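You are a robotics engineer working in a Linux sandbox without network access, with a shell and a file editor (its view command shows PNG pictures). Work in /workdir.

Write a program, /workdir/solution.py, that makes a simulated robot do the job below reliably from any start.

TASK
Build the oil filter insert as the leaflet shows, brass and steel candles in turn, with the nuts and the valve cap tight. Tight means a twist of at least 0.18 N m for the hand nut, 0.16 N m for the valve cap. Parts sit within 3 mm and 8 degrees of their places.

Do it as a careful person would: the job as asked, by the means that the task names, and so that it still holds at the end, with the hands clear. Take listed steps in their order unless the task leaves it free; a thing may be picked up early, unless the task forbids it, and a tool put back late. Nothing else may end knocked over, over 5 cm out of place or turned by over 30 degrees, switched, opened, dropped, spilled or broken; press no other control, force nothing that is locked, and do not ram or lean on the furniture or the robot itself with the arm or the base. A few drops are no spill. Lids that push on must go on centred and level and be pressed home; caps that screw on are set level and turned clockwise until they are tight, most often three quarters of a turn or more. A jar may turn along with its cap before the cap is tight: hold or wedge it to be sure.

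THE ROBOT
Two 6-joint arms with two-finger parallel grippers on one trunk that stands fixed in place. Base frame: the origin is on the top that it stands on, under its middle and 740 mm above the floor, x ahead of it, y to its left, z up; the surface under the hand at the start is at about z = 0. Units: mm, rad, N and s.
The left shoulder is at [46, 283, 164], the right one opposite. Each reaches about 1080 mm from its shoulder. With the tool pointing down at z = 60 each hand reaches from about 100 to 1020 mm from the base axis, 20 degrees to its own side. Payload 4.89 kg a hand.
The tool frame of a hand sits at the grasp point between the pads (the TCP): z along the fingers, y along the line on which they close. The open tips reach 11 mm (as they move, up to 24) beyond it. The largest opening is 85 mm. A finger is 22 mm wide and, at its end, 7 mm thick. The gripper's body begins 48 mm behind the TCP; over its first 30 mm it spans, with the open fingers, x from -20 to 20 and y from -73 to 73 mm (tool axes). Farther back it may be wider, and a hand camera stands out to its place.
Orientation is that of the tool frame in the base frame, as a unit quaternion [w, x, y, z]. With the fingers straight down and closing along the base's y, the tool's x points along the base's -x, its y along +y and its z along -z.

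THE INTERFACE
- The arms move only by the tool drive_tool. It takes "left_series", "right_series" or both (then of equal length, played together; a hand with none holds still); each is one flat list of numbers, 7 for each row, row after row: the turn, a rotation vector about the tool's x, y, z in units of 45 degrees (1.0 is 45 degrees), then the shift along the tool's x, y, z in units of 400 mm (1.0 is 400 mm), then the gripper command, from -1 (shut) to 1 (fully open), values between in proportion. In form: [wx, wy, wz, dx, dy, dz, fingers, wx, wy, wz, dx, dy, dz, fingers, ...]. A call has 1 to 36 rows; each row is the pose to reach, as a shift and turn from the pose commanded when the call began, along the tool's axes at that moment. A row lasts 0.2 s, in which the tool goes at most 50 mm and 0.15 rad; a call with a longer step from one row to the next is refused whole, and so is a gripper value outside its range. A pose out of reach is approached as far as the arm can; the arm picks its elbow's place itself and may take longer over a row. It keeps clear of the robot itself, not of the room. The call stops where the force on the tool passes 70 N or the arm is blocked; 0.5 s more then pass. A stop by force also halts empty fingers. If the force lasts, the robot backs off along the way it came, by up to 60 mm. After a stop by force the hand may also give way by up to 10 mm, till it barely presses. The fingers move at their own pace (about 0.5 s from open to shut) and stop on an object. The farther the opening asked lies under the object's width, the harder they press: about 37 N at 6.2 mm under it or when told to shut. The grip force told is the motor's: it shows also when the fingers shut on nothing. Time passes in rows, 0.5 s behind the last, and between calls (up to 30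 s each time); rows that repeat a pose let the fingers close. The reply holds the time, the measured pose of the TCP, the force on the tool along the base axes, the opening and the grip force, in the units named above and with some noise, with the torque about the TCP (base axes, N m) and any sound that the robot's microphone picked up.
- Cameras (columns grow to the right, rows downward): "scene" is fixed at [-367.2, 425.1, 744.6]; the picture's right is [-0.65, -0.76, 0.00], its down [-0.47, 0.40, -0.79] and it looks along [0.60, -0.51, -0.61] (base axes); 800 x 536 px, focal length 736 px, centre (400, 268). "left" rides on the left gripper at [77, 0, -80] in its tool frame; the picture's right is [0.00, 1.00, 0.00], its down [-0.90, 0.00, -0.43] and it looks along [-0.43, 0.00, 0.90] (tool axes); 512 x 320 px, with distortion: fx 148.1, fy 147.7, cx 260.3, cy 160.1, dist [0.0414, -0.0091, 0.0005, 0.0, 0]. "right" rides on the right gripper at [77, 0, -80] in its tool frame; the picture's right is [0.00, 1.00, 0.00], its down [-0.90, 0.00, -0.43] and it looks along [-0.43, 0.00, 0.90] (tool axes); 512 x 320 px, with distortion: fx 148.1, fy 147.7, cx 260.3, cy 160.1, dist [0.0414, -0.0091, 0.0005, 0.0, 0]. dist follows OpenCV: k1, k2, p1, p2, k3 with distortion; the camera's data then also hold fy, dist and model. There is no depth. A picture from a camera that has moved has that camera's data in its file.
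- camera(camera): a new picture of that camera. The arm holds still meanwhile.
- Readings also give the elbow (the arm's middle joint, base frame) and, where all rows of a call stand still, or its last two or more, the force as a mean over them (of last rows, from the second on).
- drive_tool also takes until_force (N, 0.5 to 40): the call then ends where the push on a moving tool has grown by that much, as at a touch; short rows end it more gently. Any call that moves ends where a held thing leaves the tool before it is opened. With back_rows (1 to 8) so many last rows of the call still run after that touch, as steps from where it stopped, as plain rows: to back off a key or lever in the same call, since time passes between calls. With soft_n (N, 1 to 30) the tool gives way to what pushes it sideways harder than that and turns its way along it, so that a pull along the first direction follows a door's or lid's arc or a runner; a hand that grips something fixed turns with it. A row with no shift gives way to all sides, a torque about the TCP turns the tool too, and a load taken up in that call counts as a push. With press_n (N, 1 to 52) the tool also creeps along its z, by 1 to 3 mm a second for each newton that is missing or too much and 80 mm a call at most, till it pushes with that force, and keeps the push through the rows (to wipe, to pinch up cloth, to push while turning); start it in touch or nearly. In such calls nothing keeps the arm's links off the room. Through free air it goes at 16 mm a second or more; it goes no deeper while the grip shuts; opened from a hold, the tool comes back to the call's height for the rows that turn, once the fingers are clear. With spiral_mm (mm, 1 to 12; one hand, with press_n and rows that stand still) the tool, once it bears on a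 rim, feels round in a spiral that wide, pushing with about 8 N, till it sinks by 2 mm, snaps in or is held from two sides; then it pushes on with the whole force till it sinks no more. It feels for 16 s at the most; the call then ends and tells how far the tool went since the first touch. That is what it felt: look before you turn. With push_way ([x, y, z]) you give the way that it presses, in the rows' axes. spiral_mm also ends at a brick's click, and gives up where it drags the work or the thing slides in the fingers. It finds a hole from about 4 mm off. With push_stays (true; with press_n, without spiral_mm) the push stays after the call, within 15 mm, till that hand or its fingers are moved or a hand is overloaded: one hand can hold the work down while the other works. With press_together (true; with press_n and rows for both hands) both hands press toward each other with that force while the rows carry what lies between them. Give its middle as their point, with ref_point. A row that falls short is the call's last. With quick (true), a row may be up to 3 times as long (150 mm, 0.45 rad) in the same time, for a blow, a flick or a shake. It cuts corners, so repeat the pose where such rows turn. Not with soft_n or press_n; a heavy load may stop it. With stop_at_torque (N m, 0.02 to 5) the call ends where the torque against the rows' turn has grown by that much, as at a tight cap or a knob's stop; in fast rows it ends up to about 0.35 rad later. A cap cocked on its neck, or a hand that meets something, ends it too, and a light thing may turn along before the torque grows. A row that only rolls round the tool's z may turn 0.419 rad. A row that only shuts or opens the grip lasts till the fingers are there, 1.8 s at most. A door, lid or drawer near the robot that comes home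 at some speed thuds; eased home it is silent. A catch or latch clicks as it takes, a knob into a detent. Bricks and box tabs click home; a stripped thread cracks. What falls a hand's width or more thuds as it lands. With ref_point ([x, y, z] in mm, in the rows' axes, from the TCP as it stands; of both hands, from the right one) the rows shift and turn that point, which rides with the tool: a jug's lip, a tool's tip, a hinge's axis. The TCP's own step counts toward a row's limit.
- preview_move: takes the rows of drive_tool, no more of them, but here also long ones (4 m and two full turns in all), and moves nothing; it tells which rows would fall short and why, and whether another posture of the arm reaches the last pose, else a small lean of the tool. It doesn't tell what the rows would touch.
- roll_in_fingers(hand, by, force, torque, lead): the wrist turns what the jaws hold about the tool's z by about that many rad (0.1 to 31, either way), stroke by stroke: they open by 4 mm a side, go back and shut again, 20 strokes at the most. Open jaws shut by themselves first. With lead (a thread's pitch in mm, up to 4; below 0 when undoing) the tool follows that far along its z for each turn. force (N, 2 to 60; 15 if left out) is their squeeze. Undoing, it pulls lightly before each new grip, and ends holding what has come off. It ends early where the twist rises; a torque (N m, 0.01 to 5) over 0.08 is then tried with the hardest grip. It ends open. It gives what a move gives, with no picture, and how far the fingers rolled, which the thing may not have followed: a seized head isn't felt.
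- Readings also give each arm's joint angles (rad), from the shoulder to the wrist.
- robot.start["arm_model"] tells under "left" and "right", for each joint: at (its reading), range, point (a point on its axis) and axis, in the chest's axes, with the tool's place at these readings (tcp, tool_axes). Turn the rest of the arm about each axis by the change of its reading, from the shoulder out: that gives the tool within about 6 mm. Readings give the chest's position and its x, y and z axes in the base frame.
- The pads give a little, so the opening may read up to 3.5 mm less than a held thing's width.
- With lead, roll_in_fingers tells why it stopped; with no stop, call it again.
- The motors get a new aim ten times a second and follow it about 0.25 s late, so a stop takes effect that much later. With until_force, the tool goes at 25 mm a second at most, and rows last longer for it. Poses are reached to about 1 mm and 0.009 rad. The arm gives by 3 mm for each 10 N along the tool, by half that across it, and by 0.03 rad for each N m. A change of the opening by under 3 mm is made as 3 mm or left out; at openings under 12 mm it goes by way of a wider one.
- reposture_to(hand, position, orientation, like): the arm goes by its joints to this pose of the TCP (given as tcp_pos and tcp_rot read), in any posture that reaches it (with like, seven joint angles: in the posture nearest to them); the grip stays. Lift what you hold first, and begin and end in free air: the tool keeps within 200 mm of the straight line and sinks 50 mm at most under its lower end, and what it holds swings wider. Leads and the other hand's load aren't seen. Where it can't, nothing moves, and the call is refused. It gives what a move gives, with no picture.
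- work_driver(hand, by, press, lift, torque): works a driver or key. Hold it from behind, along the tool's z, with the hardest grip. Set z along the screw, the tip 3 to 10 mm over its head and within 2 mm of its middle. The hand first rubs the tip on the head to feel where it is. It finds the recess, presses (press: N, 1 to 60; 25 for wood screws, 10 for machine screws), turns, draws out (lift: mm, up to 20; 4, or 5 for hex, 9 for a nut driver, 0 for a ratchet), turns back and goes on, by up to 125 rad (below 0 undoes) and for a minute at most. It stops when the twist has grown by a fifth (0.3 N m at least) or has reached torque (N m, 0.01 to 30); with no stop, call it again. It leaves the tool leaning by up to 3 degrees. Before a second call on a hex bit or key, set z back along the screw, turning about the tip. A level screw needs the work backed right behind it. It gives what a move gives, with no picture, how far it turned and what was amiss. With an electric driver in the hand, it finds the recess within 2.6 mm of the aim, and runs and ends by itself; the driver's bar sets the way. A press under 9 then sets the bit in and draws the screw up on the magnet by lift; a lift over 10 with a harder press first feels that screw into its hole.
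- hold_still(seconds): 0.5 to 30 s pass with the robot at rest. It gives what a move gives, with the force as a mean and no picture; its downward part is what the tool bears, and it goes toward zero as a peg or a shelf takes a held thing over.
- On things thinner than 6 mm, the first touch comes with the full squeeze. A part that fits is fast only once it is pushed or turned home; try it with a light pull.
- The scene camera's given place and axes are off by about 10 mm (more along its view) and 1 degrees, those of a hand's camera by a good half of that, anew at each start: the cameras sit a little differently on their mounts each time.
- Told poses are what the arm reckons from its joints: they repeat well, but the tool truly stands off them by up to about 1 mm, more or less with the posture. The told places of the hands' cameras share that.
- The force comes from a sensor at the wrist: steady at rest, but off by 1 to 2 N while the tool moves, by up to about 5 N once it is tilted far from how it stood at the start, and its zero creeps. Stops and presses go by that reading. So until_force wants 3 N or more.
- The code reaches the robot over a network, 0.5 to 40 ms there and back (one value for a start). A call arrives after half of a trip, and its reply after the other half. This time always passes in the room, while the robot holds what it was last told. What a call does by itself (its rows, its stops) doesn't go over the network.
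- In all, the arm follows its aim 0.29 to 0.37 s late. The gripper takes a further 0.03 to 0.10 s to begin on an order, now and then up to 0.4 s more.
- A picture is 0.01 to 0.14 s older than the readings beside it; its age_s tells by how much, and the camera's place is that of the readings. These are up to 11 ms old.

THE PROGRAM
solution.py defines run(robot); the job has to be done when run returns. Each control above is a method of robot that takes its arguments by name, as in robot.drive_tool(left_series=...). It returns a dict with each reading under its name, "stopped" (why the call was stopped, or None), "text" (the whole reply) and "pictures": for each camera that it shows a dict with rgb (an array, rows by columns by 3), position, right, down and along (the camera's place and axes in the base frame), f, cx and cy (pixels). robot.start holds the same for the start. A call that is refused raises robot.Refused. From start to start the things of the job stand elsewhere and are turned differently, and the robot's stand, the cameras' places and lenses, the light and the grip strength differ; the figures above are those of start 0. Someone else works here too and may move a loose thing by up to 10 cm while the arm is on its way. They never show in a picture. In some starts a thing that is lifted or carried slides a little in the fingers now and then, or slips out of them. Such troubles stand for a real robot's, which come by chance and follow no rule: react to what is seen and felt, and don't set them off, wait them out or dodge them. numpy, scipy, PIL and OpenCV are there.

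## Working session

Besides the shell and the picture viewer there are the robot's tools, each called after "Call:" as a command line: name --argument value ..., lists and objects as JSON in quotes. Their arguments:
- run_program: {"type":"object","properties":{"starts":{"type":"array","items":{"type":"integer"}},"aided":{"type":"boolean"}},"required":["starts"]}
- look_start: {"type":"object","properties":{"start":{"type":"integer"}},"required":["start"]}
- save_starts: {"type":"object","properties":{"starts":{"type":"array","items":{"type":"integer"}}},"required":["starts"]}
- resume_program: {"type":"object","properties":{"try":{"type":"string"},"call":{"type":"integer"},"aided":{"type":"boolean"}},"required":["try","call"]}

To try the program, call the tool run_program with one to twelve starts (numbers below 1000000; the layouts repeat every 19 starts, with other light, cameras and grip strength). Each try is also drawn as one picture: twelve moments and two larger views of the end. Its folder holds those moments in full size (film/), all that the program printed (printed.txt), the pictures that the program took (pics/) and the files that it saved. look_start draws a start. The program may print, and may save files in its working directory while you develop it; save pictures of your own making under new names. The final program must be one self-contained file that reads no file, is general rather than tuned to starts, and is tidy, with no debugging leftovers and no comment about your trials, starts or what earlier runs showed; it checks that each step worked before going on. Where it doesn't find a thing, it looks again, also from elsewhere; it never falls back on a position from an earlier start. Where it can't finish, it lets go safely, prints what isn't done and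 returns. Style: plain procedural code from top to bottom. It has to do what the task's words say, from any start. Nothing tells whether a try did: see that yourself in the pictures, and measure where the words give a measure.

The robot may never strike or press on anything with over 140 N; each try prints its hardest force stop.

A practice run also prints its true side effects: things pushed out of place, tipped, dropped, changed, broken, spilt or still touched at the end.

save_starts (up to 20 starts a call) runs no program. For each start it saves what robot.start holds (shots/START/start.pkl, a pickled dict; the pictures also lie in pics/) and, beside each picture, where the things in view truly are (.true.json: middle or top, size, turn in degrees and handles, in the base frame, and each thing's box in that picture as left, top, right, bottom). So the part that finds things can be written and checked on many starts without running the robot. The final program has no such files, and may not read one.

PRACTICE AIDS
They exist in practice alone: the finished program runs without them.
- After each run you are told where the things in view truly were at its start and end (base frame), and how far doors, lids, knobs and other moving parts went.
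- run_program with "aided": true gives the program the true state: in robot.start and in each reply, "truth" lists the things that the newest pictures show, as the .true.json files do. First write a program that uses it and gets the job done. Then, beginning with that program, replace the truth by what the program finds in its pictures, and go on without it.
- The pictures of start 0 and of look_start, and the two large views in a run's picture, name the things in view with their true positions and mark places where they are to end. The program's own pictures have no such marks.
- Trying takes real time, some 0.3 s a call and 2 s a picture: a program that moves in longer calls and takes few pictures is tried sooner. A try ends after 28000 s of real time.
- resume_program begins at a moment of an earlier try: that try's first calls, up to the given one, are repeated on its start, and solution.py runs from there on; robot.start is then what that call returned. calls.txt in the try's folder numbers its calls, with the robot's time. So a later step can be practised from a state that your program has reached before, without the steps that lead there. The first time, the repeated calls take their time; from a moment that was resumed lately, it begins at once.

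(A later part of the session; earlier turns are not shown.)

```bash
cd /workdir; wc -l src/*.py dev/*.py; cat build.sh; cat src/10_head.py src/20_camera.py
```

```text
   108 src/10_head.py
   220 src/20_camera.py
    60 src/30_base.py
   176 src/40_parts.py
   301 src/50_motion.py
   165 src/60_survey.py
   162 src/70_pick.py
   307 src/80_place.py
    44 src/90_run.py
    27 dev/common0.py
    47 dev/fit.py
    16 dev/geo.py
     8 dev/helpers.py
    17 dev/looks.py
    22 dev/m1.py
    16 dev/off.py
    35 dev/rv.py
    10 dev/shots11.py
    48 dev/survey_collect.py
     8 dev/t1.py
    15 dev/t2.py
    23 dev/t_all.py
    13 dev/t_cal.py
    12 dev/t_det.py
    14 dev/t_det2.py
    31 dev/t_edges.py
    12 dev/t_held.py
    19 dev/t_lie.py
    12 dev/t_room.py
    20 dev/t_sur.py
    47 dev/tail.py
     6 dev/truth.py
    21 dev/x.py
  2042 total
#!/bin/bash
# ./build.sh [dev tail files...]  -> solution.py
cd /workdir; cat src/[0-9]*.py "$@" > solution.py
"""Build the lube oil filter insert of the leaflet with two arms, guided by the hand cameras and by touch.

Lengths are in mm, forces in N and yaws in degrees, all in the base frame unless a name says otherwise.
"""
from functools import lru_cache
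from itertools import islice, product

import cv2
import numpy as np
from scipy.optimize import least_squares
from scipy.spatial.transform import Rotation

SIDE = {"left": 1.0, "right": -1.0}
OTHER = {"left": "right", "right": "left"}

# A hand camera's told place and its right, down and along axes in the tool frame.
CAMERA_AT = np.array([77.0, 0.0, -80.0])
CAMERA_AXES = Rotation.from_euler("zy", (90, -25.5), degrees=True).as_matrix()

# The filter's base and top plate.
RIM, DECK, RING, STUD_TOP = 76.0, 22.0, 56.0, 127.0
PLATE, STUD_HOLE, TIP_HOLE = 6.2, 4.65, 6.25
TABLE = np.array([350.0, 0.0]), np.array([330.0, 620.0])    # the middle and half the size of what is searched
TINT = np.array([-0.11, 0.0, 0.16])     # the table's red, green and blue over its green, as logarithms
SURE = 0.40         # a sighting has to score this much
RAISING = 55        # the hand's lean as it takes a lying part in order to stand it up
NEAR_EDGE = -515.0  # the table's right edge, with the wall beyond it, is never nearer than this
SAFE = 150.0        # nothing of the job stands higher than this

# The loose parts: how many there are, the outer radius, the full height, the height of the top face, how far the
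# fingers reach down over that face, and the height at which the part rests. "rings" are the circles on the face.
# "edges" are all circles that show: height, radius, and whether the near half (1), the far half (-1) or all (0).
# "mouth" is the height of the part's foot where it meets its socket or stud, "seat" where it is home, and "deep"
# how far the fingers can push it where that is less: to the start of its thread, or till they touch the neck.
CANDLE = dict(count=3, radius=11.0, height=100.0, face=89.5, grip=20.0, rest=0.0, mouth=22.0, seat=10.0, rings=(10.9,),
              edges=((1, 10.6, 1), (13.4, 11, 1), (85, 11, 1), (90.2, 10.5, -1), (90.7, 5, 1)))
KINDS = {
    "plate": dict(count=1, radius=76.0, height=34.0, face=6.0, grip=-2.5, rest=0.0, mouth=127.0, seat=100.0,
                  rings=(76.2,), edges=((PLATE, 76.1, 0), (34, 8.45, 0))),
    "magnet": dict(count=1, radius=13.0, height=70.0, face=70.0, grip=22.0, rest=0.0, mouth=22.0, seat=10.0,
                   rings=(12.7,), edges=((1.5, 13, 1), (69, 12.7, 0))),
    "brass candle": CANDLE,
    "steel candle": CANDLE,
    "spacer": dict(count=3, radius=9.0, height=78.0, face=78.0, grip=22.0, rest=0.0, mouth=127.0, seat=22.0,
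                   rings=(8.8, 4.3), edges=((1, 8.9, 1), (78, 8.9, -1), (77.7, 4.5, 0))),
    "washer": dict(count=3, radius=11.0, height=4.0, face=4.0, grip=5.0, rest=14.0, mouth=127.0, seat=106.0,
                   deep=107.5, rings=(11.0, 4.2), edges=((1.5, 11, 1), (3.3, 10.9, -1), (3.2, 4.8, 0))),
    "nut": dict(count=3, radius=13.0, height=14.0, face=14.0, grip=11.0, rest=0.0, mouth=127.0, seat=110.0,
                deep=118.0, pitch=1.25, turns=6, tight=0.18, rings=(12.7, 4.1), edges=((0, 13, 1), (14, 12.8, 0), (13.6, 4, 0))),
    "poppet": dict(count=1, radius=8.0, height=16.0, face=16.0, grip=7.0, rest=0.0, mouth=134.0, seat=106.0,
                   deep=125.0, rings=(8.0,), edges=((2, 8, 1), (16, 8, 0))),
    "spring": dict(count=1, radius=8.0, height=20.0, face=20.0, grip=8.0, rest=0.0, mouth=134.0, seat=122.0,
                   rings=(7.8, 4.8), edges=((1.5, 8, 1), (20, 7.8, -1), (20.8, 5, 0))),
    "cap": dict(count=1, radius=16.8, height=24.0, face=24.0, grip=16.0, rest=0.0, mouth=142.0, seat=120.0,
                deep=127.0, pitch=1.5, turns=3, tight=0.16, rings=(16.0,), edges=((0, 16.8, 1), (23.5, 16.3, -1))),
}

# The leaflet's order. The angles count anticlockwise from a stud; None is the middle.
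STEPS = [("magnet", None)]
for part_kind, first in (("brass candle", 40), ("steel candle", 80), ("spacer", 0)):
    STEPS += [(part_kind, first + 120 * k) for k in range(3)]
STEPS += [("plate", None)] + [(part_kind, 120 * k) for part_kind in ("washer", "nut") for k in range(3)]
STEPS += [("poppet", None), ("spring", None), ("cap", None)]

now = {}            # the newest readings
aim = {}            # each hand's commanded place, axes, yaw and opening
# Till they are seen, the table's right edge counts as near and the leaflet as wide as the table.
job = {"base": None, "loose": [], "built": [], "rack": [], "failed": [], "hand": None, "shunned": None, "held": None,
       "sweeps": 0, "edge": NEAR_EDGE, "leaflet": (np.array([510.0, 0.0]), 0, 999)}
calibration = {hand: np.zeros(6) for hand in SIDE}   # each camera's offset from its told pose: mm and 0.01 rad
camera_gaps = {hand: [] for hand in SIDE}
camera_casts = {hand: [] for hand in SIDE}


def ramp(value, low, high):
    """0 at low, 1 at high and beyond."""
    return np.clip((value - low) / (high - low), 0, 1)


def heading(degrees):
    return np.array([np.cos(np.radians(degrees)), np.sin(np.radians(degrees))])


def upright(yaw):
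    """Tool axes with the fingers straight down; the camera looks along the yaw."""
    cos, sin = heading(yaw)
    return np.array([[-cos, -sin, 0], [-sin, cos, 0], [0, 0, -1.0]])


def tool_pose(hand):
    w, x, y, z = now[hand + "_tcp_rot"]
    return np.array(now[hand + "_tcp_pos"], float), Rotation.from_quat([x, y, z, w]).as_matrix()


def fingertip(width):
    """How far the tips reach beyond the TCP at an opening."""
    return np.interp(width, (0, 17, 25, 34, 51, 70, 85), (24.3, 24.1, 23.7, 23.0, 20.7, 16.2, 10.8))


def gripper_boxes(width):
    """The pads, finger links and palm as convex bodies: their corners in the tool frame."""
    tip, half = fingertip(width), width / 2
    levels = [((tip, 11, half, half + 7.5), (tip - 38, 11, half, half + 9)),
              ((tip - 20, 7, half + 5, half + 9), (tip - 45, 9, half + 2, half + 22)),
              ((tip - 38, 14, half - 1, half + 16), (-48, 20, 0.3 * half + 10, 0.3 * half + 60)),
              ((-48, 20, 0, 0.3 * half + 60), (-70, 20, 0, 0.3 * half + 60))]
    return [np.array([(sx * depth, side * y, z) for z, depth, *ys in level for y in ys for sx in (-1, 1)])
            for level in levels for side in (-1, 1)]

# ---------------------------------------------------------------- pictures

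def make_view(hand, picture, width):
    """Turn a hand camera's picture into a view: told pose, lens, and the pixels that the gripper leaves free."""
    u, _, vt = np.linalg.svd(np.array([picture["right"], picture["down"], picture["along"]], float).T)
    tool_axes = u @ vt @ CAMERA_AXES.T
    # The camera's told place and the tool's readings differ by a steady millimetre or so; keep to the readings.
    if len(camera_gaps[hand]) < 12:
        camera_gaps[hand].append(picture["position"] - tool_axes @ CAMERA_AT - tool_pose(hand)[0])
    place = picture["position"] - np.median(camera_gaps[hand], 0)
    view = {"hand": hand, "told": (place, u @ vt), "tool": (place - tool_axes @ CAMERA_AT, tool_axes), "width": width,
            "lens": (picture["f"], picture.get("fy", picture["f"]), picture["cx"], picture["cy"]),
            "dist": picture.get("dist", [0] * 5)}
    mask_gripper(view, picture["rgb"].shape[:2])
    develop(view, picture["rgb"].astype(np.float32))
    return view


def develop(view, rgb):
    """Give a view its colours, balanced on the table in the camera's first pictures, and its tones for finding edges."""
    casts = camera_casts[view["hand"]]
    if len(casts) < 7:
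        spots = np.insert(make_grid((330, 0), (180, 400), 8).reshape(-1, 2), 2, 0, axis=1)
        pixels = project(view, spots)
        colours = np.log(sample(rgb, pixels)[sample(view["free"], pixels) > 0.99] + 8)
        if len(colours) > 100:
            casts.append(np.median(colours - colours[:, 1:2], 0))
    gain = TINT - np.median(casts or [TINT], 0)
    balanced = (cv2.GaussianBlur(rgb, (0, 0), 0.6) + 8) * np.exp(gain - gain.min()) - 8
    view["rgb"] = balanced.clip(0, 255).round().astype(np.uint8)
    view["tone"] = cv2.GaussianBlur(16 * np.sqrt(rgb + 10), (0, 0), 0.5)


def mask_gripper(view, size):
    free = np.zeros(size, np.uint8)
    free[3:-3, 3:-3] = 1
    place, axes = view["tool"]
    for box in gripper_boxes(view["width"]):
        corners = project(view, place + box @ axes.T)
        cv2.fillConvexPoly(free, cv2.convexHull(np.clip(corners, -2000, 2000).round().astype(np.int32)), 0)
    view["free"] = cv2.erode(free, np.ones((3, 3), np.uint8)).astype(np.float32)


def eye(view):
    """The camera's true place and axes: the told ones, corrected by the calibration."""
    place, axes = view["told"]
    shift = view.get("trial", calibration[view["hand"]])
    return place + axes @ shift[:3], axes @ cv2.Rodrigues(shift[3:] / 100)[0]


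def project(view, points):
    place, axes = eye(view)
    q = (points - place) @ axes
    depth = np.maximum(q[..., 2], 1.0)
    x, y = q[..., 0] / depth, q[..., 1] / depth
    k1, k2, p1, p2, k3 = view["dist"]
    fx, fy, cx, cy = view["lens"]
    r2 = np.minimum(x * x + y * y, 4.5)
    gain = 1 + r2 * (k1 + r2 * (k2 + r2 * k3))
    return np.stack([fx * (x * gain + 2 * p1 * x * y + p2 * (r2 + 2 * x * x)) + cx,
                     fy * (y * gain + p1 * (r2 + 2 * y * y) + 2 * p2 * x * y) + cy], -1)


def sample(image, pixels, how=cv2.INTER_LINEAR):
    """Image values at a list or a grid of pixels; zero outside the image."""
    grid = np.clip(pixels, -99, 9999).astype(np.float32)
    if grid.ndim == 2:
        return cv2.remap(image, grid[:, None], None, how)[:, 0]
    return cv2.remap(image, grid, None, how)


def colour_shares(rgb):
    """How red, yellow, wooden, green and blue each pixel is, from 0 to 1, and how light, as a logarithm."""
    r, g, b = (np.log(rgb[..., k] + 8) for k in range(3))
    return {"red": ramp(r - g, 0.4, 0.7), "yellow": ramp(g - b, 0.2, 0.5) * ramp(r - g, -0.1, 0.05),
            "wood": ramp(g - b, 0.1, 0.22) * ramp(g - b, 0.65, 0.5) * ramp(r - g, 0.04, 0.13) * ramp(r - g, 0.45, 0.35),
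            "green": ramp(np.minimum(g - r, g - b), 0.04, 0.14), "blue": ramp(b - r, 0.08, 0.24) * ramp(b - g, 0.02, 0.1),
            "light": (r + g) / 2 - 4.5}


# ---------------------------------------------------------------- fitting outlines to edges

def circle(centre, radius, count, axes=np.eye(3)):
    """Points of a circle and their tangents, side by side in one array."""
    angle = np.arange(count) * 2 * np.pi / count
    cos, sin = np.cos(angle)[:, None], np.sin(angle)[:, None]
    return np.hstack([centre + radius * (cos * axes[:, 0] + sin * axes[:, 1]), cos * axes[:, 1] - sin * axes[:, 0]])


def hidden(points, place, solids):
    """Which points lie behind one of the upright cylinders (x, y, radius, foot, top), seen from a place."""
    behind = np.zeros(len(points), bool)
    ray = place - points
    for x, y, radius, foot, top in solids:
        first = np.maximum((foot - points[:, 2]) / ray[:, 2], 0)
        last = (top - points[:, 2]) / ray[:, 2]
        start = points[:, :2] - (x, y)
        nearest = np.clip(-(start * ray[:, :2]).sum(1) / (ray[:, :2] ** 2).sum(1).clip(1e-9), first, last)
        behind |= (last > first) & (np.hypot(*(start + nearest[:, None] * ray[:, :2]).T) < radius)
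    return behind


def find_edges(view, pixels, normals, reach):
    """For each pixel: how far along its normal the best edge lies, and how strong that edge is."""
    steps = np.arange(-reach - 0.75, reach + 0.76, 0.25)
    line = pixels[:, None] + steps[:, None] * normals[:, None]
    aside = 0.8 * normals[:, None, ::-1] * (-1, 1)
    strips = [sample(view["tone"], line + k * aside, cv2.INTER_CUBIC) for k in (-1, 0, 1)]
    tone = sum(strips) / 3
    slope = np.linalg.norm(tone[:, 4:] - tone[:, :-4], axis=2)
    steps = steps[2:-2]
    rows = np.arange(len(pixels))
    best = np.argmax(slope[:, 1:-1] * np.exp(-0.5 * (steps[1:-1] / reach) ** 2), 1) + 1
    before, peak, after = slope[rows, best - 1], slope[rows, best], slope[rows, best + 1]
    offset = steps[best] + 0.25 * np.clip(0.5 * (before - after) / np.minimum(before - 2 * peak + after, -1e-6), -1, 1)
    across = np.linalg.norm(strips[2][rows, best + 2] - strips[0][rows, best + 2], axis=1) / 1.6
    return offset, peak - across


def fit(views, outline, start, spread, reaches=(3, 2, 1.5, 1.2), solids=()):
    """Move the numbers in start until outline(numbers, view) lies on the edges in the views.

    outline gives points with tangents and a weight for each; spread says how far each number may be off.
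    Returns the numbers and the share of the visible outline that found its edge.
    """
    start, spread = np.array(start, float), np.array(spread, float)
    numbers = start.copy()
    loose = np.nonzero(spread)[0]
    stiffness = np.diag((0.5 / spread[loose]) ** 2)
    support = 0.0
    for reach in reaches:
        slopes, offsets, strengths, weights = [], [], [], []
        for view in views:
            line, weight = outline(numbers, view)
            pixels = project(view, line[:, :3])
            tangents = project(view, line[:, :3] + 0.1 * line[:, 3:]) - pixels
            normals = tangents[:, ::-1] * (-1, 1) / np.linalg.norm(tangents, axis=1, keepdims=True).clip(1e-9)
            weight = weight * (sample(view["free"], pixels) > 0.99) * ~hidden(line[:, :3], eye(view)[0], solids)
            offset, strength = find_edges(view, pixels, normals, reach)
            columns = []
            for k in loose:
                moved = outline(numbers + 0.01 * np.eye(len(numbers))[k], view)[0]
                columns.append(((project(view, moved[:, :3]) - pixels) * normals).sum(1) / 0.01)
            slopes.append(np.stack(columns, 1))
            offsets.append(offset)
            strengths.append(strength)
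            weights.append(weight)
        slope, offset, strength, weight = map(np.concatenate, (slopes, offsets, strengths, weights))
        step = np.zeros(len(loose))
        for k in range(8):
            trust = weight * ramp(strength, 2, 14) / (1 + ((offset - slope @ step) / (reach * max(0.2, 0.6 - 0.1 * k))) ** 2)
            step = np.linalg.solve(slope.T @ (slope * trust[:, None]) + stiffness,
                                   slope.T @ (trust * offset) + stiffness @ (start - numbers)[loose])
        numbers[loose] += step
        support = (weight * ramp(strength, 1.5, 5.5) * (abs(offset - slope @ step) < 0.6)).sum() / max(weight.sum(), 12)
    return numbers, support


# ---------------------------------------------------------------- top-down maps

def make_grid(middle, half, cell):
    xs, ys = (np.arange(m - h, m + h + 0.01, cell) for m, h in zip(middle, np.broadcast_to(half, 2)))
    return np.stack(np.meshgrid(xs, ys, indexing="ij"), -1)


def level_maps(views, grid, height):
    """Lay the views on the level plane at this height and average them.

    Only what truly lies at this height agrees between views. Gives the edge directions (as cosine and sine
    of twice their angle), the lightness and the colour shares.
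    """
    cell = grid[1, 0, 0] - grid[0, 0, 0]
    names = ("cos", "sin", "light", "red", "yellow", "wood", "green", "blue")
    total = {name: np.zeros((2, *grid.shape[:2]), np.float32) for name in names}
    for view in views:
        place = eye(view)[0]
        inside = [np.nonzero(abs(axis - at) < 1.5 * (place[2] - height))[0]
                  for axis, at in ((grid[:, 0, 0], place[0]), (grid[0, :, 1], place[1]))]
        if min(map(len, inside)) < 5:
            continue
        window = tuple(slice(index[0], index[-1] + 1) for index in inside)
        points = np.dstack([grid[window], np.full(grid[window].shape[:2], height)]).astype(np.float32)
        pixels = project(view, points)
        distance = np.linalg.norm(points - place, axis=2)
        weight = (sample(view["free"], pixels) > 0.99) * (200 / distance) ** 2 * ((place[2] - height) / distance) ** 2
        tone, rgb = sample(view["tone"], pixels, cv2.INTER_CUBIC), sample(view["rgb"], pixels).astype(np.float32)
        dx, dy = cv2.Scharr(tone, -1, 0, 1) / 32, cv2.Scharr(tone, -1, 1, 0) / 32
        xx, yy, xy = (dx * dx).sum(2), (dy * dy).sum(2), (dx * dy).sum(2)
        scale = xx + yy + (7 * cell * view["lens"][0] / distance) ** 2
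        # Glare bleaches a colour, so it hardly counts for the colour shares.
        unbleached = 0.05 + 0.95 * ramp(rgb[..., 1], 254, 235)
        for name, value in {"cos": (xx - yy) / scale, "sin": 2 * xy / scale, **colour_shares(rgb)}.items():
            share = weight if name in names[:3] else weight * unbleached
            total[name][0][window] += value * share
            total[name][1][window] += share
    return {"cell": cell, **{name: value / (seen + 0.01) for name, (value, seen) in total.items()}}


def ring_score(maps, radius):
    """For each cell: how well a circle of this radius round it lies on edges."""
    half = int(radius / maps["cell"]) + 3
    x, y = np.mgrid[-half:half + 1, -half:half + 1] * maps["cell"]
    ring = np.exp(-0.5 * ((np.hypot(x, y) - radius) / (0.6 * maps["cell"])) ** 2)
    twice = 2 * np.arctan2(y, x)
    return sum(cv2.filter2D(maps[name], -1, (ring * wave(twice) / ring.sum()).astype(np.float32),
                            borderType=cv2.BORDER_CONSTANT) for name, wave in (("cos", np.cos), ("sin", np.sin)))


def band_mean(maps, name, inner, outer):
    """For each cell: the mean of a map between two radii round it."""
    half = int(outer / maps["cell"]) + 1
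    radius = np.hypot(*np.mgrid[-half:half + 1, -half:half + 1]) * maps["cell"]
    band = ((radius >= inner) & (radius <= outer)).astype(np.float32)
    return cv2.filter2D(maps[name], -1, band / band.sum(), borderType=cv2.BORDER_REPLICATE)


def best_cell(score, grid):
    index = np.unravel_index(np.argmax(score), score.shape)
    return grid[index], float(score[index])
```

```bash
cd /workdir; cat src/40_parts.py
```

```text
# ---------------------------------------------------------------- finding the loose parts

def part_outline(kind, foot, axes, view):
    """The edges of a round part whose foot is here and whose axis is the third of the axes."""
    shape, axis = KINDS[kind], axes[:, 2]
    toward = axes.T @ (eye(view)[0] - foot)
    away, bearing = np.hypot(*toward[:2]), np.arctan2(toward[1], toward[0])
    aslant = away > 2 * shape["radius"]
    lines, weights = [], []
    for height, radius, side in shape["edges"]:
        count = int(14 + 1.6 * radius)
        facing = np.cos(np.arange(count) * 2 * np.pi / count - bearing)
        lines.append(circle(foot + height * axis, radius, count, axes))
        if toward[2] > height + 0.3 * away:
            weights.append((side * facing >= 0.3 * abs(side)) * (1.0 if height > 2 else 0.5) * (aslant or side < 1))
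        else:
            weights.append((facing >= 0.3) * float(radius > shape["radius"] - 1))
    heights = np.arange(3, shape["face"] - 2, 3.0)[:, None]
    flank = np.arccos(shape["radius"] / max(away, shape["radius"]))
    for angle in (bearing - flank, bearing + flank):
        rim = foot + shape["radius"] * axes[:, :2] @ (np.cos(angle), np.sin(angle))
        lines.append(np.hstack([rim + heights * axis, np.tile(axis, (len(heights), 1))]))
        weights.append(np.full(len(heights), 0.7 * aslant))
    return np.vstack(lines), np.concatenate(weights)


def plate_outline(foot, axes, view=None):
    """The top plate's rim, its nine holes and the mouth of its neck; the first axis points to a stud hole."""
    face = foot + PLATE * axes[:, 2]
    lines = [circle(face, RIM, 100, axes), circle(foot + KINDS["plate"]["height"] * axes[:, 2], 8.45, 24, axes)]
    for degrees in range(0, 360, 40):
        lines.append(circle(face + RING * axes[:, :2] @ heading(degrees), TIP_HOLE if degrees % 120 else STUD_HOLE, 16, axes))
    line = np.vstack(lines)
    return line, np.ones(len(line))


def spun(yaw):
    return Rotation.from_euler("z", yaw, degrees=True).as_matrix()


def loose_part(kind, place, rest, way=None):
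    """A part that rests at this place and height. If it lies on its side, way is the yaw from its foot to its top."""
    return {"kind": kind, "place": place, "rest": rest, "way": way}


def part_pose(part):
    """A loose part's foot and axes."""
    shape, spot = KINDS[part["kind"]], np.r_[part["place"], part["rest"]]
    if part["way"] is None:
        return spot, np.eye(3)
    axes = spun(part["way"])[:, ::-1] * (-1, 1, 1)
    return spot + (0, 0, shape["radius"]) - shape["face"] / 2 * axes[:, 2], axes


def fit_loose(views, part, solids=(), reaches=(2.5, 2, 1.5, 1.2)):
    """The part as the views show it near where it is thought to be, and the support of its outline."""
    def moved(change):
        return {**part, "place": part["place"] + change[:2], "way": None if part["way"] is None else part["way"] + change[2]}

    change, support = fit(views, lambda change, view: part_outline(part["kind"], *part_pose(moved(change)), view),
                          np.zeros(3), (5, 5, 8 * (part["way"] is not None)), reaches, solids)
    return moved(change), support


def nearest_views(views, place):
    """The few views that show this spot of the table best."""
    def distance(view):
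        spot = np.r_[place, 20]
        return np.linalg.norm(eye(view)[0] - spot) + 999 * (1 - sample(view["free"], project(view, spot[None]))[0])

    return sorted(views, key=distance)[:5]


def standing_maps(level, kind, rest):
    """For each cell: how well the edges, and how well the colours, suit a part of this kind standing there.

    level gives the top-down maps for a height.
    """
    shape = KINDS[kind]
    radius, face = shape["radius"], level(shape["face"] + rest)
    edges = np.mean([ring_score(face, r) for r in shape["rings"]], 0).clip(0)
    inner = shape["rings"][1] + 1.5 if shape["rings"][1:] else 0
    top = {name: band_mean(face, name, inner, radius - 1.5) for name in ("red", "yellow", "green", "blue", "light")}
    contrast = top["light"] - band_mean(level(0), "light", radius + 6, radius + 20)
    grey = ramp(top["red"] + top["yellow"] + top["green"], 0.7, 0.3)
    colours = ramp(top["blue"], 0.9, 0.5)
    if kind != "plate":
        colours *= ramp(band_mean(level(0), "blue", radius + 6, radius + 20), 0.05, 0.25)
    if kind == "brass candle":
        colours *= ramp(band_mean(level(45), "yellow", 0, 7), 0.2, 0.6) * ramp(band_mean(level(75), "yellow", 0, 7), 0.05, 0.2)
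    elif kind == "steel candle":
        body = [band_mean(level(45), name, 0, 7) for name in ("red", "yellow", "green", "blue")]
        colours *= grey * ramp(sum(body[:3]), 0.5, 0.2) * ramp(body[3], 1.0, 0.7)
    elif kind == "magnet":
        body = band_mean(level(30), "light", 0, 9) - band_mean(level(0), "light", 25, 45)
        colours *= grey * ramp(np.minimum(body, contrast), -0.05, -0.3)
    elif kind == "spacer":
        colours *= ramp(top["red"], 0.1, 0.5) * ramp(band_mean(level(45), "red", 0, 6), 0.1, 0.5)
    elif kind == "spring":
        beside = np.maximum(band_mean(face, "yellow", radius + 3, radius + 7), band_mean(level(45), "yellow", 0, 7))
        colours *= ramp(top["yellow"], 0.25, 0.65) * ramp(beside, 0.9, 0.45)
    elif kind == "cap":
        colours *= ramp(top["yellow"] + 0.4 * ramp(contrast, 0.3, 0.7), 0.4, 0.7)
    elif kind == "washer":
        colours *= ramp(band_mean(face, "wood", 13, 24), 0.02, 0.09) * ramp(top["yellow"] + top["green"], 0.8, 0.4) if rest else grey
    elif kind == "nut":
        colours *= grey * ramp(top["light"] - band_mean(face, "light", 0, 2.5), 0.0, 0.2) * ramp(contrast, -0.7, -0.4)
    elif kind == "poppet":
        solid = band_mean(face, "light", 0, 3) - band_mean(face, "light", 10, 12)
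        colours *= grey * ramp(solid, 0.1, 0.45) * ramp(contrast, 0.1, 0.45)
    else:
        colours *= grey
    return edges, colours


def lying_maps(level, kind):
    """For each cell: how well the edges and the colours suit a part of this kind lying there, and along which yaw."""
    shape, maps = KINDS[kind], level(KINDS[kind]["radius"])
    spots = make_grid((0, 0), 51, maps["cell"])
    edges, ways = np.zeros((2, *maps["cos"].shape))
    for way in range(0, 180, 5):
        along, aside = abs(spots @ heading(way)) - shape["face"] / 2, abs(spots @ heading(way + 90)) - 1.05 * shape["radius"]
        flanks, ends = np.exp(-0.5 * (aside / 1.3) ** 2) * (along < 0), np.exp(-0.5 * (along / 2) ** 2) * (aside < 0)
        pattern = (0.4 * ends / ends.sum() - 0.7 * flanks / flanks.sum()).astype(np.float32)
        score = cv2.filter2D(np.dstack([maps["cos"], maps["sin"]]) @ heading(2 * way), -1, pattern, borderType=cv2.BORDER_CONSTANT)
        edges, ways = np.maximum(edges, score), np.where(score > edges, way, ways)
    body = {name: band_mean(maps, name, 0, shape["radius"] - 2) for name in ("red", "yellow", "green", "blue", "wood")}
    own = {"brass candle": body["yellow"], "spring": body["yellow"], "cap": body["yellow"], "spacer": body["red"]}
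    colours = ramp(own[kind], 0.2, 0.5) if kind in own else ramp(body["red"] + body["yellow"] + body["green"] + body["wood"], 0.7, 0.3)
    return edges, colours * ramp(body["blue"], 0.9, 0.5) * ramp(band_mean(level(0), "blue", 20, 50), 0.1, 0.4), ways


def sight(views, grid, allowed, wanted, taken):
    """The likeliest spots for each wanted kind, standing or fallen, as parts with a score."""
    level = lru_cache(5)(lambda height: level_maps(views, grid, height))
    for kind, count in wanted.items():
        shape = KINDS[kind]
        options = [(rest, *standing_maps(level, kind, rest), None) for rest in {shape["rest"], 0.0}]
        if kind not in ("plate", "washer"):
            options.append((0.0, *lying_maps(level, kind)))
        for rest, edges, colours, ways in options:
            score = edges * colours * allowed
            for x, y, radius, _, _ in taken + job["rack"] * (rest == 0):
                score[np.hypot(grid[..., 0] - x, grid[..., 1] - y) < radius + shape["radius"] - 4] = 0
            for _ in range(count + 2):
                cell = np.unravel_index(np.argmax(score), score.shape)
                if score[cell] < 0.1:
                    break
                for way in [None] if ways is None else [ways[cell], ways[cell] + 180]:
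                    part, support = fit_loose(nearest_views(views, grid[cell]), loose_part(kind, grid[cell], rest, way), taken,
                                              (2, 1.5, 1.2) if way is None else (4, 3, 2, 1.5, 1.2))
                    doubt = 0.8 if way is not None and shape["face"] < 30 else 1.0
                    yield part, doubt * np.sqrt(score[cell] * colours[cell] * support)
                score[np.linalg.norm(grid - grid[cell], axis=2) < 20] = 0


def overlap(part, other):
    return any(np.hypot(a[0] - b[0], a[1] - b[1]) < a[2] + b[2] - 5 for a in part_solids(part) for b in part_solids(other))


def detect(views, middle, half, wanted, taken):
    """Find parts in a window of the table: wanted gives how many of each kind, taken lists solids to skip.

    The likeliest sighting claims its spot first.
    """
    grid, found = make_grid(middle, np.add(half, 45), 1.5), []
    free = room_gaps(np.insert(grid.reshape(-1, 2), 2, 0, axis=1)).reshape(grid.shape[:2]) > 5
    allowed = (abs(grid - middle) <= half).all(2) & free & (abs(grid[..., 1] - job["edge"] - 610) < 580)
    sightings = sight(views, grid, allowed, wanted, taken)
    for part, score in sorted(sightings, key=lambda sighting: (sighting[0]["kind"] != "plate", -sighting[1])):
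        enough = sum(other["kind"] == part["kind"] for other in found) >= wanted[part["kind"]]
        if score > SURE and not enough and not any(overlap(part, other) for other in found):
            log("   found", part["kind"], part["place"], part["rest"], part["way"], score)
            found.append(part)
    return found
```

```bash
cd /workdir; cat src/70_pick.py
```

```text
# ---------------------------------------------------------------- picking up

def grip_width(kind):
    return 29.0 if kind == "plate" else 2 * KINDS[kind]["radius"]


def grasp_pose(part, yaw, pitch, along=0):
    """The pose at which the shut fingertips are at the part's axis, as far down as its kind wants.

    A part that lies is taken across, so far along from its middle, at the yaw nearest to the one given.
    """
    shape, lean = KINDS[part["kind"]], abs(np.sin(np.radians(pitch)))
    lowest = PLATE * (part["kind"] == "plate") + min(2, shape["height"] / 4) + 11 * lean
    if part["way"] is None:
        pose = pose_at(part["place"], max(part["rest"] + shape["face"] - shape["grip"], lowest), yaw, pitch)
    else:
        foot, axes = part_pose(part)
        pose = pose_at(foot + max(shape["face"] / 2 + along - 8 * lean, 9) * axes[:, 2], max(shape["radius"] - 6, lowest),
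                       yaw + (part["way"] - yaw + 90) % 180 - 90, pitch)
    pose[:3] -= fingertip(grip_width(part["kind"])) * pose_axes(pose)[:, 2]
    return pose


def wrist_reach(hand, pose):
    return np.linalg.norm(pose[:2] - 250 * pose_axes(pose)[:2, 2] - shoulder(hand))


def grasp_yaws(hand, part, pitch):
    """The yaws to choose from. A lying part can be stood up only by a hand that leans toward its top."""
    middle = arm_yaw(hand, part["place"])
    if part["way"] is None:
        return middle + np.arange(-160, 161, 10)
    return [yaw for yaw in part["way"] + np.arange(-720, 721, 360 if pitch else 180) if abs(yaw - middle) < 165]


def grasp_options(part, pitches):
    """Ways to take a part that leave room for the arm and haven't failed twice, each with a score."""
    long = part["way"] is not None and KINDS[part["kind"]]["face"] > 50
    for hand, pitch, along, play in product(SIDE, pitches, (0, 16, -16, 30, -30) if long else (0,), (12, 7)):
        failed = [grasp[0] for place, grasp in job["failed"] if grasp[1] == pitch and np.linalg.norm(place - part["place"]) < 8]
        width = grip_width(part["kind"]) + play
        hull, solids = gripper_points(width), all_solids(hand, part)
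        for yaw in grasp_yaws(hand, part, pitch) if len(failed) < 2 else ():
            pose = grasp_pose(part, yaw, pitch, along)
            reach = wrist_reach(hand, pose)
            gap = clearance(hand, pose, hull, solids) if 230 < reach < 860 else -9
            effort = (abs(yaw - aim[hand]["pose"][3]) + abs(yaw - arm_yaw(hand, pose))) / 150 + (hand != job["hand"])
            awkward = 5 * ramp(reach, 290, 230) + 4 * ramp(reach, 650, 860) + 2 * (play < 10) + abs(pitch) / 5 + abs(along) / 8
            if gap > -1:
                again = 8 * any(abs(yaw - other) < 50 for other in failed) + 20 * (hand == job["shunned"])
                yield min(gap, 12) + 0.1 * min(gap, 30) - effort - awkward - again, part, hand, width, (yaw, pitch, along)


def plan_grasp(robot, parts):
    """Choose among these parts the part, hand, opening and grasp with the most room that the arm can reach.

    Leaning grasps come in only where no straight one is good enough.
    """
    options, refused = [], []
    for standing, lying, least in (((0,), (), 5), ((-15, 15, 25), (RAISING,), 0), ((-35, -25, 35, 45), (0,), -99)):
        options += [option for part in parts for option in grasp_options(part, standing if part["way"] is None else lying)]
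        for score, part, hand, width, grasp in sorted(options, key=lambda option: -option[0]):
            choice = (id(part), hand, grasp[1])
            if score < least or any(choice == other and abs(grasp[0] - yaw) < 25 for other, yaw in refused):
                continue
            take_turn(robot, hand)
            aim[hand]["width"] = width
            pose = grasp_pose(part, *grasp)
            if reachable(robot, hand, route(hand, pose, max(pose[2], 60))):
                log("grasp", part["kind"], part["place"], part["way"], hand, np.array(grasp), width, "score", score, "refused", len(refused))
                return part, hand, width, grasp
            refused.append((choice, grasp[0]))
    return None


def approach(robot, part, hand, grasp):
    """Come down round a part in two looks. Gives the views, or None if the part isn't there or the way is blocked."""
    views, over = [], max(solid[4] for solid in part_solids(part)) + 34
    if not move(robot, hand, *route(hand, at_height(grasp_pose(part, *grasp), SAFE + 25))):
        return None
    for reaches, least in (((4, 3, 2, 1.5, 1.2), 0.22), ((2.5, 2, 1.5, 1.2), 0.35)):
        if views and not move(robot, hand, at_height(grasp_pose(part, *grasp), over), step=6, until_force=8):
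            return None
        views.append(look(robot, hand))
        seen, support = fit_loose(views[-1:], part, filter_solids() + loose_solids(part), reaches)
        log(" seen", seen["place"] - part["place"], seen["way"], support)
        if support < least:
            return None
        part.update(seen)
    pose = grasp_pose(part, *grasp)
    move(robot, hand, at_height(pose, over - 5), pose, step=5, until_force=6)
    return views if aim[hand]["pose"][2] < pose[2] + 2 else None


def pick(robot, kind):
    """Take a part of this kind and lift it a little. True if the working hand then holds it."""
    plan = plan_grasp(robot, [part for part in job["loose"] if part["kind"] == kind])
    if plan is None:
        log("NO GRASP", kind)
        job["loose"], job["failed"] = [part for part in job["loose"] if part["kind"] != kind], []
        return False
    part, hand, width, grasp = plan
    views = approach(robot, part, hand, grasp)
    forget(part)
    if views and abs(set_fingers(robot, hand, 0) - grip_width(kind)) < 2:
        (tool, axes), (foot, own) = tool_pose(hand), part_pose(part)
        foot = axes.T @ (foot - tool) * (1, 0, 1)
        own = axes.T @ (spun(plate_spin(views, part["place"])) if kind == "plate" else own)
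        log(" shut", now[hand + "_width"], now[hand + "_finger_force"], foot)
        job["held"] = {"kind": kind, "foot": foot, "axes": own, "taken": (foot, own), "leans": own[2, 2] > -0.99}
        move(robot, hand, at_height(aim[hand]["pose"], aim[hand]["pose"][2] + 20), step=10)
        if holding(hand):
            return True
    log("PICK FAILED", bool(views), now[hand + "_width"])
    job["held"] = None
    job["failed"].append((part["place"], grasp))
    set_fingers(robot, hand, width)
    rise(robot, hand)
    look_again(robot, part["place"])
    return False


def holding(hand):
    return job["held"] is not None and now[hand + "_width"] > grip_width(job["held"]["kind"]) - 4


def plate_spin(views, place):
    """The yaw of one of the stud holes of the plate that lies here; they are the three smallest of its nine."""
    grid = make_grid(place, RIM, 1.0)
    maps = level_maps(views, grid, PLATE)
    small, large = ring_score(maps, STUD_HOLE), ring_score(maps, TIP_HOLE)
    yaws, studs = pattern_yaw(small - large, grid, place, RING, np.array([0, 120, 240]))
    _, holes = pattern_yaw(small + large, grid, place, RING, np.arange(0, 360, 40))
    return yaws[np.argmax(studs + 2 * holes)]


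def measure_held(view):
    """See how the part sits in the fingers now. False if it has slid or swung so far that it wants a new grip."""
    held, (tool, axes) = job["held"], view["tool"]
    kind = held["kind"]

    def placed(change):
        turn = Rotation.from_rotvec(change[3:], degrees=True).as_matrix()
        return pivot + change[:3] + turn @ (held["taken"][0] - pivot), turn @ held["taken"][1]

    def outline(change, view):
        foot, own = placed(change)
        if kind == "plate":
            return plate_outline(tool + axes @ foot, axes @ own)
        return part_outline(kind, tool + axes @ foot, axes @ own, view)

    pivot, spin = np.array([0, 0, fingertip(grip_width(kind)) - 6]), 2 * (kind == "plate")
    change, support = fit([view], outline, np.zeros(6), (0.3, 0.5, 0.6, 0.2, 0.5, spin), (3, 2, 1.5, 1.2, 1.2))
    depth = held["taken"][0][2] - KINDS[kind]["face" if kind != "plate" else "height"]
    others = [fit([view], outline, (0, 0, slide, 0, swing, 0), (0.4, 0.5, 2, 1, 4, spin), (3, 2, 1.2))
              for slide in np.arange(0, fingertip(grip_width(kind)) - depth, 3) for swing in (0, -7, 7)]
    other, better = max(others, key=lambda found: found[1])
    slid = better > support + 0.15 and np.linalg.norm(placed(other)[0] - placed(change)[0]) > 2.5
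    held["foot"], held["axes"] = placed(other if slid else change)
    log("  held", kind, change, support, "SLID" if slid else "other", other, better)
    return not slid and support > 0.25
```

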